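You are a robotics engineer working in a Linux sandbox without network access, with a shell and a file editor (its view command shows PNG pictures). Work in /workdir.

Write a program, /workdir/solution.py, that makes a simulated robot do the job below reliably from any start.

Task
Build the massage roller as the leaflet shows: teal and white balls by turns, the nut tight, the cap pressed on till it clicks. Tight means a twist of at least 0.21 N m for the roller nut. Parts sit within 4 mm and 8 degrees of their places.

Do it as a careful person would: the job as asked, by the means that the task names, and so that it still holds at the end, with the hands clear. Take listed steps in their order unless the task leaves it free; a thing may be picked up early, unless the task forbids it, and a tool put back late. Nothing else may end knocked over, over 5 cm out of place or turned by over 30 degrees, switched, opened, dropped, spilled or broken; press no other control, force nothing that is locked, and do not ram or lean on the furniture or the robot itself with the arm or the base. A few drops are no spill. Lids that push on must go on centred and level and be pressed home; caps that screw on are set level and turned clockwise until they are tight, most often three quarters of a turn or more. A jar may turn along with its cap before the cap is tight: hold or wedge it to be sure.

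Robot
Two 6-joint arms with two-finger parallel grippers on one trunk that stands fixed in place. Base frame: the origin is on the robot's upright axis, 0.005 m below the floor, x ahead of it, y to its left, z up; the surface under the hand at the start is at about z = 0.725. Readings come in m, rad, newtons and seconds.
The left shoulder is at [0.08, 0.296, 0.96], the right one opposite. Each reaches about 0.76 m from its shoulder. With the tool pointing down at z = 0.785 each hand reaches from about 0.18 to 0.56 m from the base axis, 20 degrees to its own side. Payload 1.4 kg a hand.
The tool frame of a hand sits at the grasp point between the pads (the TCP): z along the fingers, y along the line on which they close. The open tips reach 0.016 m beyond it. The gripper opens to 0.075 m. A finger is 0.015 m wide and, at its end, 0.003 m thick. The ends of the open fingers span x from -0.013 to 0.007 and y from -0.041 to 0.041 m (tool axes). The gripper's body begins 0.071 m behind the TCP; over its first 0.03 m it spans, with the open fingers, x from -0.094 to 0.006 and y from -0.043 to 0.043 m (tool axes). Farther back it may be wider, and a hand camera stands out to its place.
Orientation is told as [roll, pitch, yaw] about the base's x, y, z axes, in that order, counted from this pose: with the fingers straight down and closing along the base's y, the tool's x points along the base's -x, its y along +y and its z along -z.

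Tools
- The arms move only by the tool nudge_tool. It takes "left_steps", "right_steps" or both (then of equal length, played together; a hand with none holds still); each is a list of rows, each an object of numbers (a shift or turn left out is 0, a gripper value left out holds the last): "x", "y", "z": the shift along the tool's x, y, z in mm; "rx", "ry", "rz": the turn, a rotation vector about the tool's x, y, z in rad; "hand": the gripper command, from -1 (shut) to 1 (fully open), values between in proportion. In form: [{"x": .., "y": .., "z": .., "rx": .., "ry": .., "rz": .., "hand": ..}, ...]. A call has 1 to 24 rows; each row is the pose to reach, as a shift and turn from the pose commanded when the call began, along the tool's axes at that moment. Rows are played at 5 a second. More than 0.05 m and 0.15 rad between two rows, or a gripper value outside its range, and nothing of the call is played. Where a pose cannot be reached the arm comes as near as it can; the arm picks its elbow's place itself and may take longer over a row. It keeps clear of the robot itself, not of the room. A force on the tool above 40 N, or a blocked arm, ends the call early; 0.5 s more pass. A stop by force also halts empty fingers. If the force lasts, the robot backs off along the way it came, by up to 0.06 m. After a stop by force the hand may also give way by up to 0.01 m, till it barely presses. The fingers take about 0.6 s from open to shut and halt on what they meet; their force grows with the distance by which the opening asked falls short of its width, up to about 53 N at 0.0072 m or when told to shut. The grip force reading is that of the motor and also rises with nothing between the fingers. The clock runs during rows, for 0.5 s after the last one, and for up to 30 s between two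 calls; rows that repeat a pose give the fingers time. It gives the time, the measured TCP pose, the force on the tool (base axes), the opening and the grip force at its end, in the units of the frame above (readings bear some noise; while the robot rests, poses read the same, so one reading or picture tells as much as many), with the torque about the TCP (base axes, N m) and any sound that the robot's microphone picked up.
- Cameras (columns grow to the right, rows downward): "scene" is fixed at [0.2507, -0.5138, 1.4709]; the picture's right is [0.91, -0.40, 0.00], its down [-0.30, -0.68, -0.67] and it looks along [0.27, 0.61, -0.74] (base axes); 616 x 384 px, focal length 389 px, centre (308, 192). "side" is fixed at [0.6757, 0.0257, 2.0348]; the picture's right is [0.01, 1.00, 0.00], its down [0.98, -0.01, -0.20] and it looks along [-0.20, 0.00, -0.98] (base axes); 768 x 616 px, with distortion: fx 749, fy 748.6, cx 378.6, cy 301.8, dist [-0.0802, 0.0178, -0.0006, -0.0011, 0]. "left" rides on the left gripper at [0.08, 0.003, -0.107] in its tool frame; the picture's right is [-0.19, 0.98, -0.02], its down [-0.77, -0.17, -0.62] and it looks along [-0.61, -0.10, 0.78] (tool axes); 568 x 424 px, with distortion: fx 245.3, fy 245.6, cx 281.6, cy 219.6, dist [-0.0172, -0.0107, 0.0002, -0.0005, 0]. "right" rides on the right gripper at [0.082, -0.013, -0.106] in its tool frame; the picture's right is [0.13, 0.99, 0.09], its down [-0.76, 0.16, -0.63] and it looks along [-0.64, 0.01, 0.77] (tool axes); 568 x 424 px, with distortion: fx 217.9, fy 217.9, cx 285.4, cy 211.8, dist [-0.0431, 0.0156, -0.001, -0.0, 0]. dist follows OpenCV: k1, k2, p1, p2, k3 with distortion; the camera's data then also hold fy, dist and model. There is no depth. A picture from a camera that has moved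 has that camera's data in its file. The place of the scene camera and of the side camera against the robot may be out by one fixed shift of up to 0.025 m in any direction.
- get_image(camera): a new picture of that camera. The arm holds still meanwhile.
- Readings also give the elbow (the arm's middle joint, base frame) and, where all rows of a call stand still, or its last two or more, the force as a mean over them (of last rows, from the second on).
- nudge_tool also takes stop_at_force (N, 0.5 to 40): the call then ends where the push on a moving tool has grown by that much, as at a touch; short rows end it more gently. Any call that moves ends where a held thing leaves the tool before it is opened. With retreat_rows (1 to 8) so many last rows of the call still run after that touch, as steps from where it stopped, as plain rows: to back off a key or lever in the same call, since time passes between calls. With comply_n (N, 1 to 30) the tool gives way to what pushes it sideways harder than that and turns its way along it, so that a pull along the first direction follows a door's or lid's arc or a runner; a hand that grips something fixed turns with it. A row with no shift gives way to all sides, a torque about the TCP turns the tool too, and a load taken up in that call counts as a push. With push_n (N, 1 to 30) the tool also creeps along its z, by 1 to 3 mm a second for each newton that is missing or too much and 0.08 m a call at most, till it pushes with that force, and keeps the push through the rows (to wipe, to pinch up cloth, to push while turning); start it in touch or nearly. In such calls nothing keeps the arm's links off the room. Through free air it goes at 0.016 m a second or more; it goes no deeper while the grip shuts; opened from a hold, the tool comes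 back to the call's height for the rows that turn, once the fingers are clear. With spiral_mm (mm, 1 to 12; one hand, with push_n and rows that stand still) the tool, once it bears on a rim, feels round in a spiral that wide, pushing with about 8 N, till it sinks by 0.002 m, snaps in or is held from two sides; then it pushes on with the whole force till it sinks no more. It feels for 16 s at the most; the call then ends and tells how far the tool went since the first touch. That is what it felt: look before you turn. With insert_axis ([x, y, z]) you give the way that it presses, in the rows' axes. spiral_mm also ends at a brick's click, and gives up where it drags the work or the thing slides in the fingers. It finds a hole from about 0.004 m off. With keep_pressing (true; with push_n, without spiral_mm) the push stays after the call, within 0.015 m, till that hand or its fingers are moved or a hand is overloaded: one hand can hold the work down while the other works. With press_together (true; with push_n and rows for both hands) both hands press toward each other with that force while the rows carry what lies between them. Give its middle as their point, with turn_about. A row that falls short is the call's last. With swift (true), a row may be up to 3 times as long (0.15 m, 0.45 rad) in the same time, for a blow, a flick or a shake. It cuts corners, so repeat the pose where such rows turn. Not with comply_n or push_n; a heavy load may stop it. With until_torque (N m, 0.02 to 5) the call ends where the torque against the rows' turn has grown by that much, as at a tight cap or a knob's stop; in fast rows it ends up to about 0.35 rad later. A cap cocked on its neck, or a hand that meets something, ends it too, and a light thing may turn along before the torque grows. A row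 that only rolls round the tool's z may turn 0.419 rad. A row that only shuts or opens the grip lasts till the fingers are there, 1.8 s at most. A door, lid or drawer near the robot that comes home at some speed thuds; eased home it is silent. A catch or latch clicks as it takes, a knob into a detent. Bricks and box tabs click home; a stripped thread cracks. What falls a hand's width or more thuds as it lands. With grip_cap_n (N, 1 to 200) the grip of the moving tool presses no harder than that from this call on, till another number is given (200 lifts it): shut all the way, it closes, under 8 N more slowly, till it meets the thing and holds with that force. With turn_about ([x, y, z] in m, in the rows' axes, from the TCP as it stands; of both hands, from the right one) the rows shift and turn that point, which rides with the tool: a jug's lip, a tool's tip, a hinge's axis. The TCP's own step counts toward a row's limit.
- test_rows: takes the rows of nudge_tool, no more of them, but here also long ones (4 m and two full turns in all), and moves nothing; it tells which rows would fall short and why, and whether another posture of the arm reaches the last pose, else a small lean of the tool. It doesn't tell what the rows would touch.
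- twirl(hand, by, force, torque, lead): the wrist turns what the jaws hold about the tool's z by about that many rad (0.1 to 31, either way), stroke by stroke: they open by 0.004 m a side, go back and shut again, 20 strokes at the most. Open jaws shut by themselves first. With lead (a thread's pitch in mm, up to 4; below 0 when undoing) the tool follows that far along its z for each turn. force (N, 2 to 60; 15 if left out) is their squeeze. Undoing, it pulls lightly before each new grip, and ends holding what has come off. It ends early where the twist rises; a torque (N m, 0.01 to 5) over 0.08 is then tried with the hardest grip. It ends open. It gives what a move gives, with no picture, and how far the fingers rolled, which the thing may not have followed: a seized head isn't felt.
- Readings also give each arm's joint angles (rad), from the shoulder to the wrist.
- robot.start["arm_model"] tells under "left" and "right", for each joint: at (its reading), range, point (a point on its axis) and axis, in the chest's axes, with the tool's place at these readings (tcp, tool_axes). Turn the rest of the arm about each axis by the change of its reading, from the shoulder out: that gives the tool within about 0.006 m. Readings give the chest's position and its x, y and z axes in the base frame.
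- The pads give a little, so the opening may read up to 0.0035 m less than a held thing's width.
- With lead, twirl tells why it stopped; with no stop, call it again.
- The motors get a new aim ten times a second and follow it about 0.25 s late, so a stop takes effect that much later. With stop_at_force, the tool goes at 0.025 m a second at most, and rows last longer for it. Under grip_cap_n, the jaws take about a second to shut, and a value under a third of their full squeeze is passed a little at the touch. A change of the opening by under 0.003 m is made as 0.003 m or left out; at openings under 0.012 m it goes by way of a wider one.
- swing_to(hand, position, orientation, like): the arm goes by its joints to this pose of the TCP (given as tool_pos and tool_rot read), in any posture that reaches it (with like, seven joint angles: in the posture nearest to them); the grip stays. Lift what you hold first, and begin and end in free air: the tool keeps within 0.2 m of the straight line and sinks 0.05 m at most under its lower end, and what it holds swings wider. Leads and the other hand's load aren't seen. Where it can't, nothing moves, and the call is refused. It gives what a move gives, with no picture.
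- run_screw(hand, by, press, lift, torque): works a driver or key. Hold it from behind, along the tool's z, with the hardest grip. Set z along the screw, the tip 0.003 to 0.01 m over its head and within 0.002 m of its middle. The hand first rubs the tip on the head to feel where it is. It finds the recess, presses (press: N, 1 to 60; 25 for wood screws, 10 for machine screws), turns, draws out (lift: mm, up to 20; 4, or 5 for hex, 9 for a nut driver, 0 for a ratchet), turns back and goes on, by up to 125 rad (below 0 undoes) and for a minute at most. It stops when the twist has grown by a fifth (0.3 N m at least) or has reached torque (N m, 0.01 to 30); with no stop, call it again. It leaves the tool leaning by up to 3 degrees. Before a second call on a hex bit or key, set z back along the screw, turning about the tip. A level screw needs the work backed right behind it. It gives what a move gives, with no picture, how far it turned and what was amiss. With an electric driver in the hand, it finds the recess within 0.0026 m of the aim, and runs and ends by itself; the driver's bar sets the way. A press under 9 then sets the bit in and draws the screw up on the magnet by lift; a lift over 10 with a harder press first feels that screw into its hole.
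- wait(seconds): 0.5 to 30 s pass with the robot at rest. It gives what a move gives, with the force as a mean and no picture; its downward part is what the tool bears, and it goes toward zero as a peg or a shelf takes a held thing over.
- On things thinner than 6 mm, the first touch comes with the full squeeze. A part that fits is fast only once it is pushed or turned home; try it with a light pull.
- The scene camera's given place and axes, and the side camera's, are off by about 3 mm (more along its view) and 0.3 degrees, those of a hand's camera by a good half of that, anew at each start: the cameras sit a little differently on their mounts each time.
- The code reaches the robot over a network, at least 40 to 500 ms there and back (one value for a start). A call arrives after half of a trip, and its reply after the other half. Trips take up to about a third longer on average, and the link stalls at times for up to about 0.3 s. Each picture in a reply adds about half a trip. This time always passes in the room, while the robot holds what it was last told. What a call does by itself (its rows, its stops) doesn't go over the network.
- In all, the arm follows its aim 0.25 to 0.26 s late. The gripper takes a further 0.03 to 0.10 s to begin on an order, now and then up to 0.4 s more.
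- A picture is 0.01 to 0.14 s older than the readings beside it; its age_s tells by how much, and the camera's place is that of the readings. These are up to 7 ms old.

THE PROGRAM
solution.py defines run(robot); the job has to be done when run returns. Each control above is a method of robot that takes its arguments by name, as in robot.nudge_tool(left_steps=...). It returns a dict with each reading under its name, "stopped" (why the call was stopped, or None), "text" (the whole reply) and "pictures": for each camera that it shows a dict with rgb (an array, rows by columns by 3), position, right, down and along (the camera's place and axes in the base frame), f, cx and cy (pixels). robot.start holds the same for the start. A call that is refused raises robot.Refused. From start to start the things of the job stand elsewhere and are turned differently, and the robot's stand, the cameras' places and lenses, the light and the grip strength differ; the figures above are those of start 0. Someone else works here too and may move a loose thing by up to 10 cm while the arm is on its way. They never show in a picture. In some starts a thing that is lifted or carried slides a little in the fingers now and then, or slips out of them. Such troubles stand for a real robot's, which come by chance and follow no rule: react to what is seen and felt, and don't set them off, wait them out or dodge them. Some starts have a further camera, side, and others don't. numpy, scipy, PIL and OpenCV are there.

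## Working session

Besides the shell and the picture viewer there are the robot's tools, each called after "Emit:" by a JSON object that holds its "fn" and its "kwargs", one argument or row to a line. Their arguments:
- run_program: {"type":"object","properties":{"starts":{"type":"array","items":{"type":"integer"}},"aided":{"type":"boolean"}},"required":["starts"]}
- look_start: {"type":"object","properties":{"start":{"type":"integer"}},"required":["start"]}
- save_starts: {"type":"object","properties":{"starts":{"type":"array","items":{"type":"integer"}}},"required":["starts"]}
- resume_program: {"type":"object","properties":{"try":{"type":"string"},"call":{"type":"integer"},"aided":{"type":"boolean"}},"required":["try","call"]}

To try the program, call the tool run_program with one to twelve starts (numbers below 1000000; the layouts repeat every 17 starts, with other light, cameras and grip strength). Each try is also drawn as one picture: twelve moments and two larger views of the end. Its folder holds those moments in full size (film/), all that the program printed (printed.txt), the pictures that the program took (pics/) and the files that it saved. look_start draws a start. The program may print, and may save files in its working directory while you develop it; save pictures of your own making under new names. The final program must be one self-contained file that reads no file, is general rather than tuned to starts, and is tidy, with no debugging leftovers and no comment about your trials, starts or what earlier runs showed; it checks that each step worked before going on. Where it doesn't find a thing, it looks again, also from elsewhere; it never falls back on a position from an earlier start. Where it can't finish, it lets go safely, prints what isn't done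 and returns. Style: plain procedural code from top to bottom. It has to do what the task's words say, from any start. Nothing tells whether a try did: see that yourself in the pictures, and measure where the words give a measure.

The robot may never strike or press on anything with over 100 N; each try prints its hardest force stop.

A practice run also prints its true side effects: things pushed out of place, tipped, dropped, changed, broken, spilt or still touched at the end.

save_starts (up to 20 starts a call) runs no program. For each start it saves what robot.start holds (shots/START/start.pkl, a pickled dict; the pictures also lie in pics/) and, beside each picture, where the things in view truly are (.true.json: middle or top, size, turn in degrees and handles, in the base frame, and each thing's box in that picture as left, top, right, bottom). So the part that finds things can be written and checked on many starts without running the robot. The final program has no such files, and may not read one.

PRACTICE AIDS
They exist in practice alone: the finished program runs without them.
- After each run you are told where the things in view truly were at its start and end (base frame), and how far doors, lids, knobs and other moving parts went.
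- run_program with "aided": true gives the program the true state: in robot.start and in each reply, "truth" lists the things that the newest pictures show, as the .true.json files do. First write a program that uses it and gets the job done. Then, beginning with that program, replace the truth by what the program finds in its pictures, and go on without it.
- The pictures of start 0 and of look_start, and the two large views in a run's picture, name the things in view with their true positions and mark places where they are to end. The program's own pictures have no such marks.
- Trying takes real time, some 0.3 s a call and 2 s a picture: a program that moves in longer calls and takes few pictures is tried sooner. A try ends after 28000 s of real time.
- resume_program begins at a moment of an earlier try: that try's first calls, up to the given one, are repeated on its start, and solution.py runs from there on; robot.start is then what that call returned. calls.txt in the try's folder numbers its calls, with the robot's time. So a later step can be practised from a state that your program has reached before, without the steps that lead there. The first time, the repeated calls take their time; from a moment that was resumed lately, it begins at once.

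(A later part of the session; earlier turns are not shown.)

View /workdir/v/a.png

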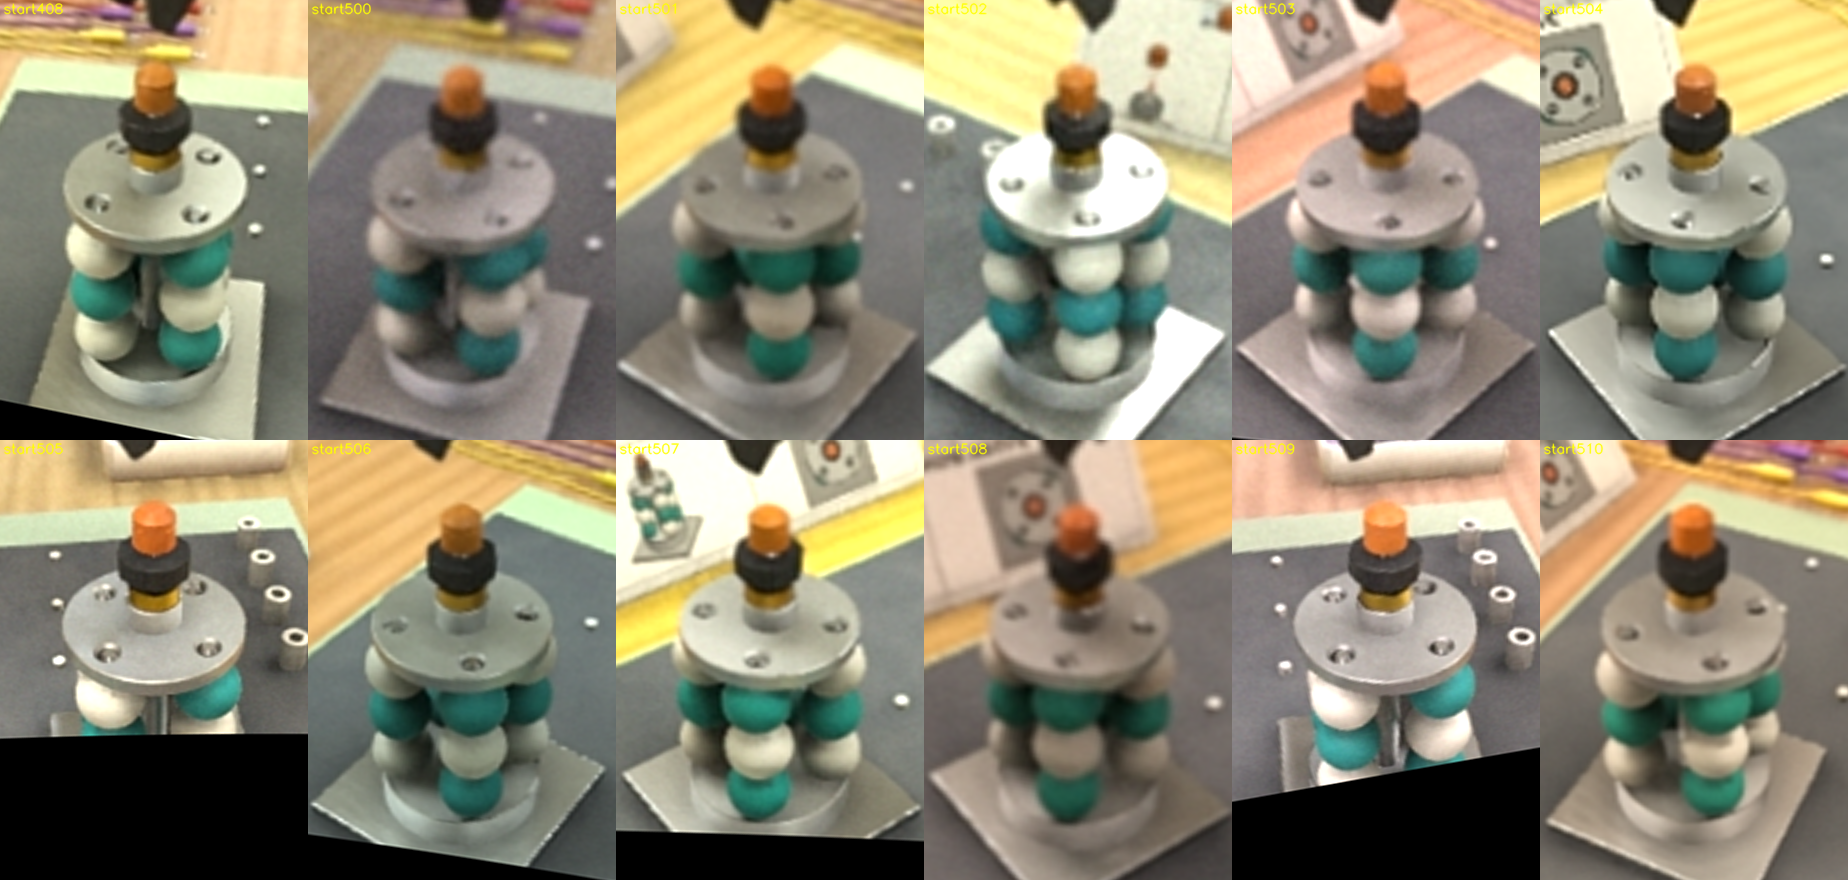

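View /workdir/runs/044_start504/film.png

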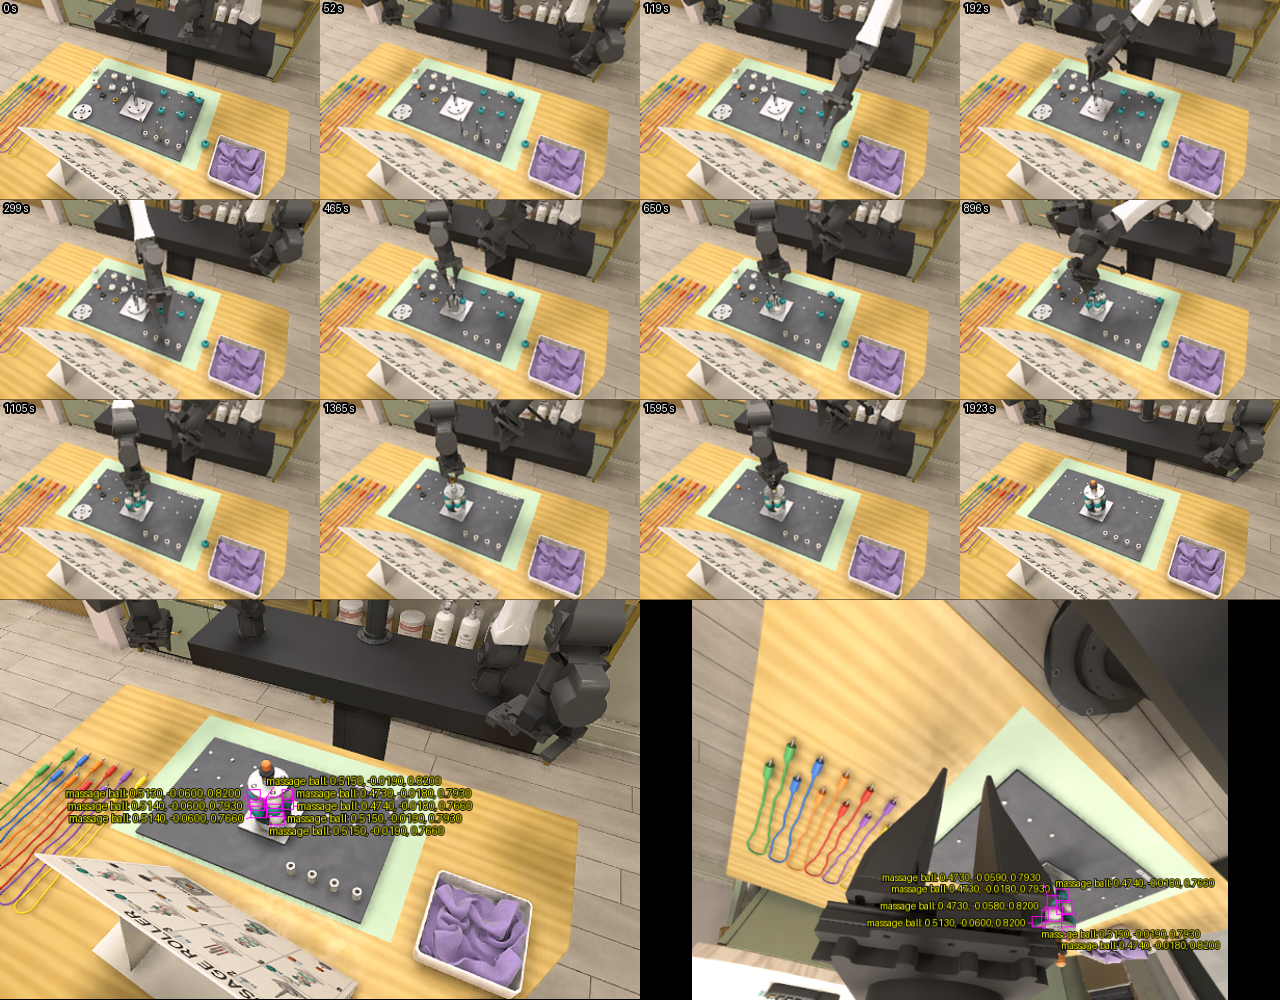

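```bash
cd /workdir && cmp solution.py old/final_044.py && echo same && cat dev/pat.py && for s in 408 503 508 510; do echo $s $(ls runs/044_start$s/pics | grep "scene.png"); done; python - <<'E'
import cv2,glob,os,numpy as np
rows=[]
for s in (408,503,508,510):
    F=sorted(glob.glob('runs/044_start%d/pics/*.png'%s),key=lambda f:int(os.path.basename(f).split('_')[0]))
    i=[k for k,f in enumerate(F) if f.endswith('scene.png')][-1]
    print(s,[os.path.basename(f)[:-4] for f in F[i-16:i+6]])
    ims=[]
    for f in F[i-11:i+1]:
        im=cv2.resize(cv2.imread(f),(320,240),interpolation=cv2.INTER_AREA);cv2.putText(im,'%d %s'%(s,os.path.basename(f)[:-4]),(3,14),0,.5,(0,0,255),1);ims.append(im)
    rows.append(np.vstack([np.hstack(ims[:6]),np.hstack(ims[6:])]))
cv2.imwrite('v/m1.png',np.vstack(rows[:2]));cv2.imwrite('v/m2.png',np.vstack(rows[2:]))
E
```

```text
same
import sys,glob,os
p='runs/'+sys.argv[1];n0,n1=map(int,sys.argv[2:4])
C=[l.split() for l in open(p+'/calls.txt')]
F=sorted(glob.glob(p+'/pics/*.png'),key=lambda f:int(os.path.basename(f).split('_')[0]));N=[int(c[0]) for c in C if c[3]=='get_image'];F=dict(zip(N,F[-len(N):]))
s=''
for c in C:
    n=int(c[0])
    if n0<=n<=n1:
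        s+={'nudge_tool':'.','swing_to':'S(%d %ss)\n'%(n,c[1])}.get(c[3]) or ' '+os.path.basename(F[n])[:-4].replace('_left','L').replace('_right','R')+' '
print(s)
408 000_scene.png 053_scene.png 148_scene.png
503 000_scene.png 051_scene.png 753_scene.png
508 000_scene.png 053_scene.png 598_scene.png
510 000_scene.png 052_scene.png 258_scene.png
408 ['096_left', '097_right', '105_left', '107_left', '110_left', '119_left', '122_left', '124_left', '126_left', '129_left', '131_left', '136_right', '138_right', '140_right', '142_right', '145_right', '148_scene', '151_left', '153_left', '157_left', '163_left', '164_right']
503 ['705_right', '713_left', '714_right', '720_right', '726_left', '728_left', '730_left', '732_left', '734_left', '736_left', '740_right', '742_right', '744_right', '746_right', '748_right', '750_right', '753_scene', '755_right', '757_right', '759_right', '764_left', '765_right']
508 ['553_right', '557_left', '558_right', '565_left', '570_left', '572_left', '574_left', '576_left', '579_left', '581_left', '585_right', '587_right', '589_right', '591_right', '593_right', '595_right', '598_scene', '600_left', '602_left', '604_left', '609_left', '610_right']
510 ['213_left', '214_right', '219_left', '220_right', '226_left', '231_left', '233_left', '235_left', '238_left', '240_left', '242_left', '246_right', '248_right', '251_right', '253_right', '255_right', '258_scene', '261_left', '263_left', '265_left', '270_left', '271_right']
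```

View /workdir/v/m1.png

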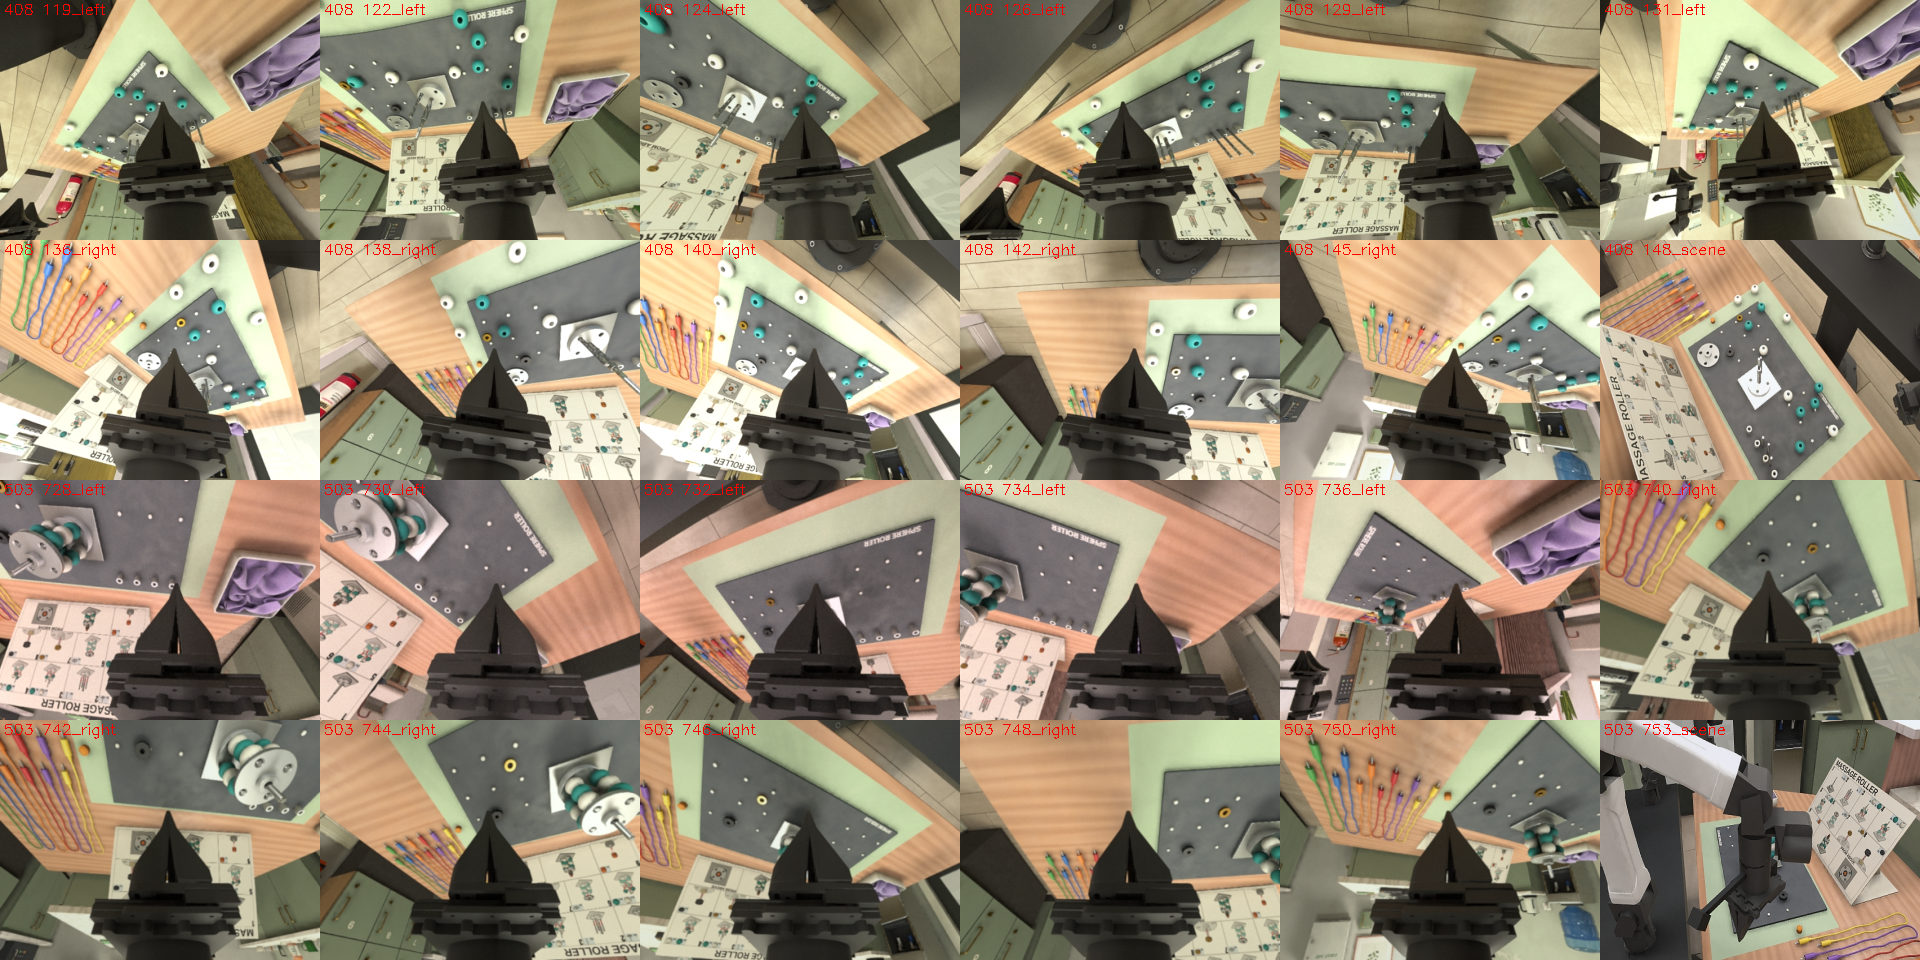

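View /workdir/v/m2.png

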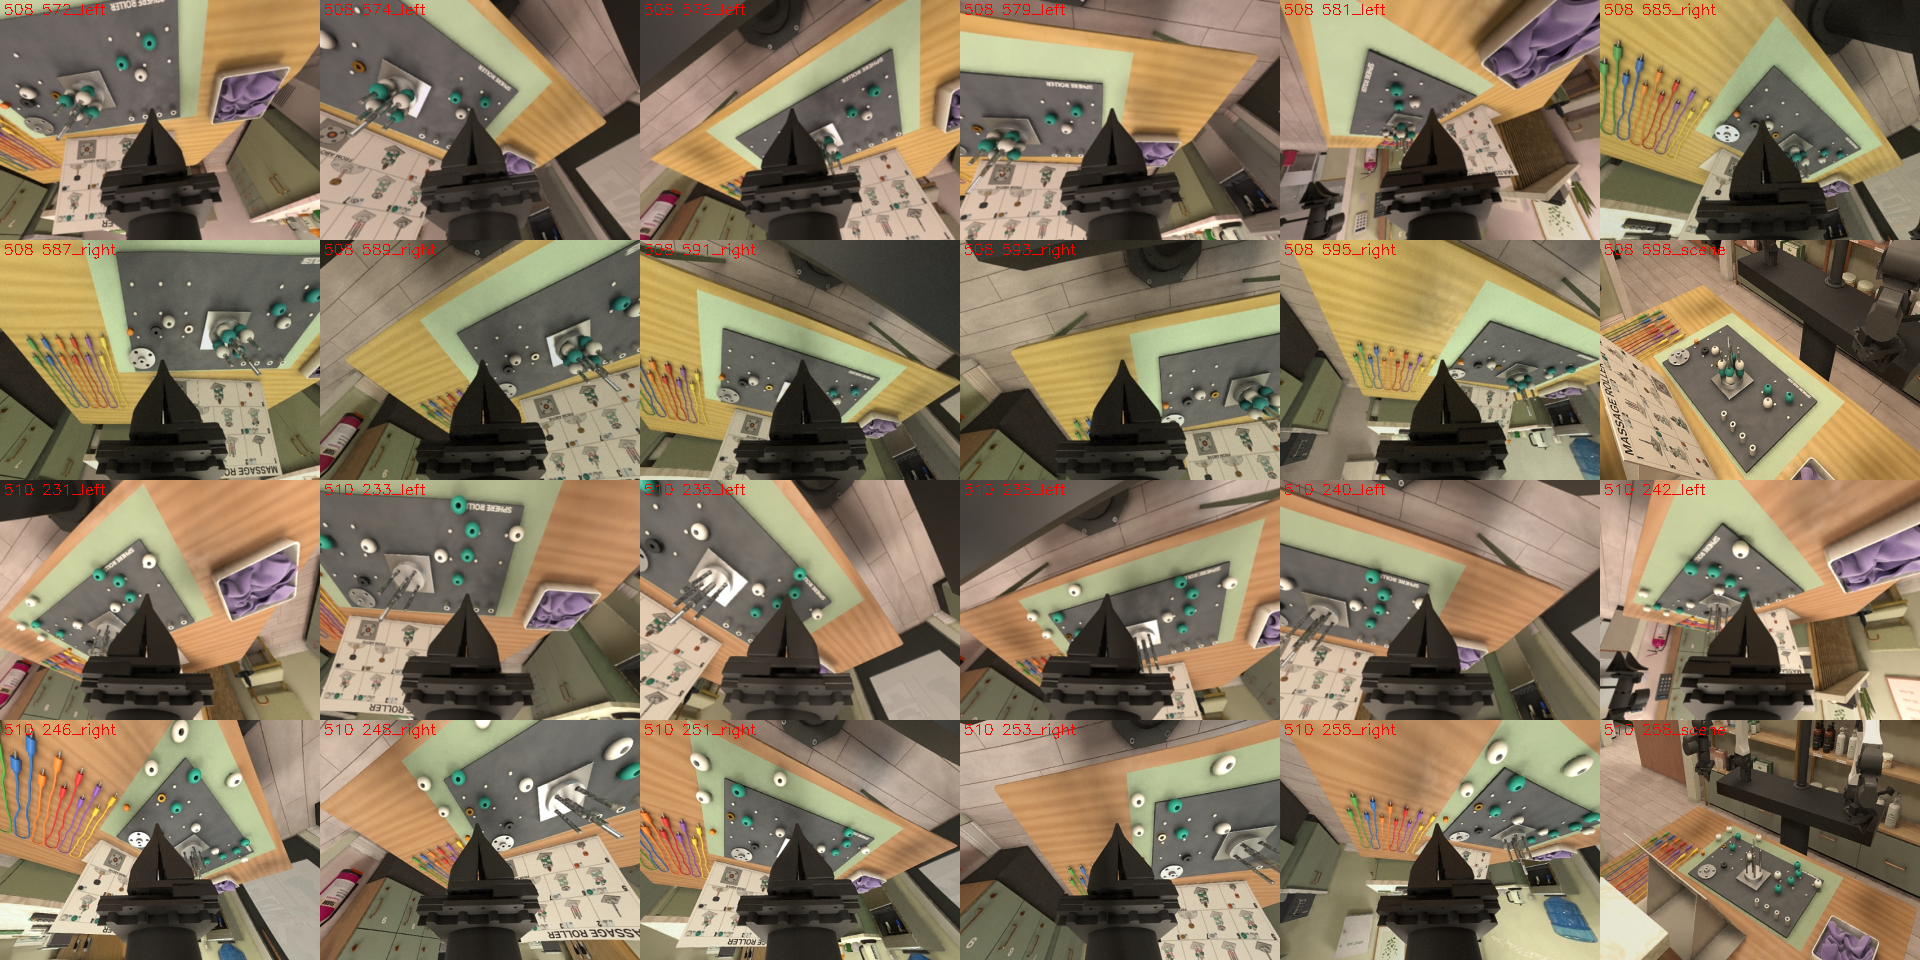

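```bash
cd /workdir && python - <<'E'
import cv2,numpy as np
S={408:['053_scene','105_left','107_left','110_left'],503:['051_scene','714_right','720_right','755_right'],508:['053_scene','557_left','565_left','598_scene'],510:['052_scene','219_left','226_left','258_scene']}
rows=[]
for s,N in S.items():
    ims=[]
    for n in N:
        im=cv2.resize(cv2.imread('runs/044_start%d/pics/%s.png'%(s,n)),(480,340),interpolation=cv2.INTER_AREA);cv2.putText(im,'%d %s'%(s,n),(3,14),0,.5,(0,0,255),1);ims.append(im)
    rows.append(np.hstack(ims))
cv2.imwrite('v/a.png',np.vstack(rows))
E
python dev/pat.py 044_start408 100 135; python dev/pat.py 044_start504 740 1143
```

```text
 124L . 126L . 129L . 131L .S(108 249.4s)
. 136R . 138R . 140R . 142R . 145R .S(120 274.4s)
 148_scene . 151L . 153L ... 157L .... 163L  164R 
.. 797L  798R .S(745 1272.2s)
..S(748 1279.5s)
. 805R . 807R . 809R .... 815L  816R . 818L  819R . 821L  822R .... 827L  828R ....... 836L  837R .S(783 1332.0s)
.S(785 1338.0s)
. 843R . 845R . 847R .... 852L  853R . 856L  857R ..... 863L  864R ..... 870L  871R ........ 880L  881R .... 886L  887R .S(832 1406.6s)
.S(834 1412.4s)
. 893R . 895R . 897R .... 902L  903R . 906L  907R ...... 914L  915R ..... 921L  922R .S(866 1459.1s)
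.S(868 1464.9s)
.. 929R .. 932L  933R .......... 944L  945R ........... 958L  959R ........... 971L  972R ........... 984L  985R ........... 997L  998R ........... 1011L  1012R ........... 1024L  1025R ........... 1037L  1038R ........... 1050L  1051R ........... 1064L  1065R ............ 1078L  1079R ........... 1091L  1092R ........... 1104L  1105R ........... 1118L  1119R ............. 1133L  1134R ........... 1146L  1147R ........ 1156L  1157R .S(1097 1850.8s)
.S(1099 1856.6s)
. 1163R . 1166R . 1168R .... 1173L  1174R . 1176L  1177R ..... 1183L  1184R ..... 1190L  1191R ......... 1201L  1202R .S(1141 1917.5s)
.S(1143 1923.3s)
```

View /workdir/v/a.png

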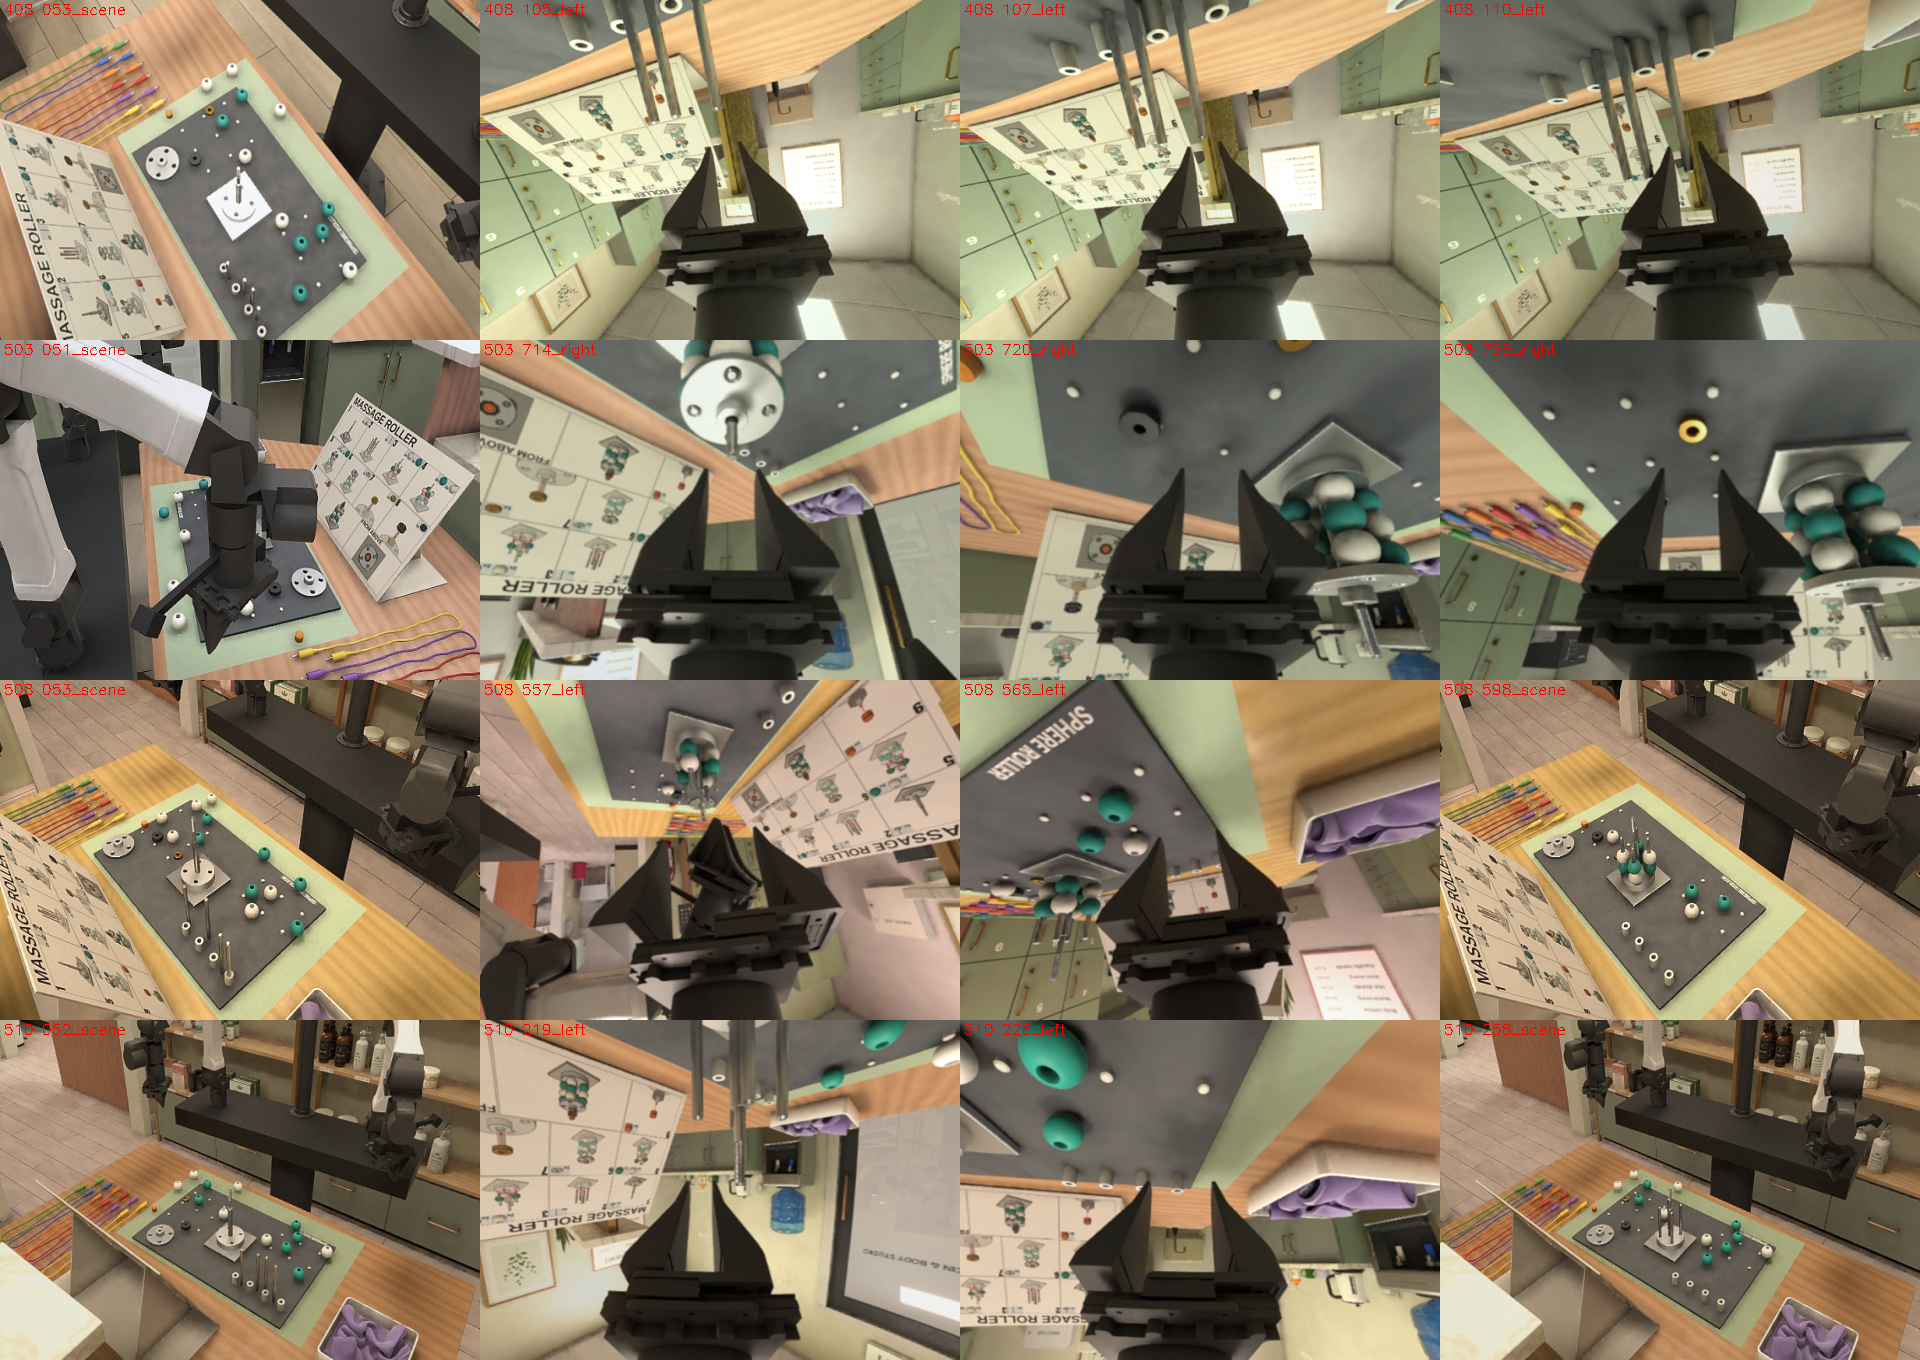

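```bash
cd /workdir && sed -n 1,30p solution.py && grep -nE "open\(|pickle|imwrite|truth|note\(|put\(|mark\(|TODO|trial|debug|start ?[0-9]+|sleep" solution.py; grep -n "print(" solution.py; cmp solution.py old/final_044.py && echo "unchanged since run 044"
```

```text
"""Builds the massage roller: four rods, three layers of balls, top disc, washer, nut and cap.

Lengths are in mm and angles in rad. Places are told in the frame of the kit's board: the origin
lies on the board's top under the centre post, x points away from the robot, y to its left, z up.
The cameras are located against the board in every picture; that also calibrates the arms, whose
own readings are some degrees out. One hand fits a part while the other watches from the side.
"""
import itertools

import cv2
import numpy as np
from scipy.spatial import ConvexHull
from scipy.spatial.distance import cdist
from scipy.spatial.transform import Rotation

# ---------------------------------------------------------------- the kit's dimensions

UP = np.array([0.0, 0.0, 1.0])
BOARD_LEVEL = 733.0                 # rough height in the base frame; the cameras find the true one
BOARD = (-165.0, 145.0, 250.0)      # near edge, far edge, half width
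MAT = (-235.0, 155.0, 310.0)
MAT_Z, TABLE_Z = -6.8, -8.0
LEAFLET_X = 190.0                   # nothing can be taken up nearer to the leaflet's stand
LETTERING_X = -157.0                # the line of print on the board
PEGS = np.array([(x, y, 5.8) for y in (-225, -165, -105, 105, 165, 225) for x in (-110, -48, 14.7)
                 if y < 0 or x < 0])
SOCKETS = np.array([(100.0, y, 23.2) for y in (90, 135, 180, 225)])
FOOT_HALF, FOOT_TOP = 54.2, 10.1    # the square foot of the roller's base
FOOT_BEVEL = 1.8                    # bright, unlike the sides below it, which mirror the board
DRUM_RADIUS, DRUM_TOP = 39.3, 28.2  # the round part with the rods' holes
529:        trials = np.vstack([x, x + scale * random.normal(size=(250 * len(x), len(x)))])
530:        index = np.clip(2 * J @ trials.T + worth.shape[1] / 2, 0, worth.shape[1] - 1).astype(int)
531:        x = trials[(worth[rows, index].mean(0) - 0.006 * (trials ** 2).sum(1)).argmax()]
2057:        print("The robot refused a call:", refusal)
2060:    print("Not done: " + ", ".join(undone) + "." if undone else "The massage roller is built.")
unchanged since run 044
```

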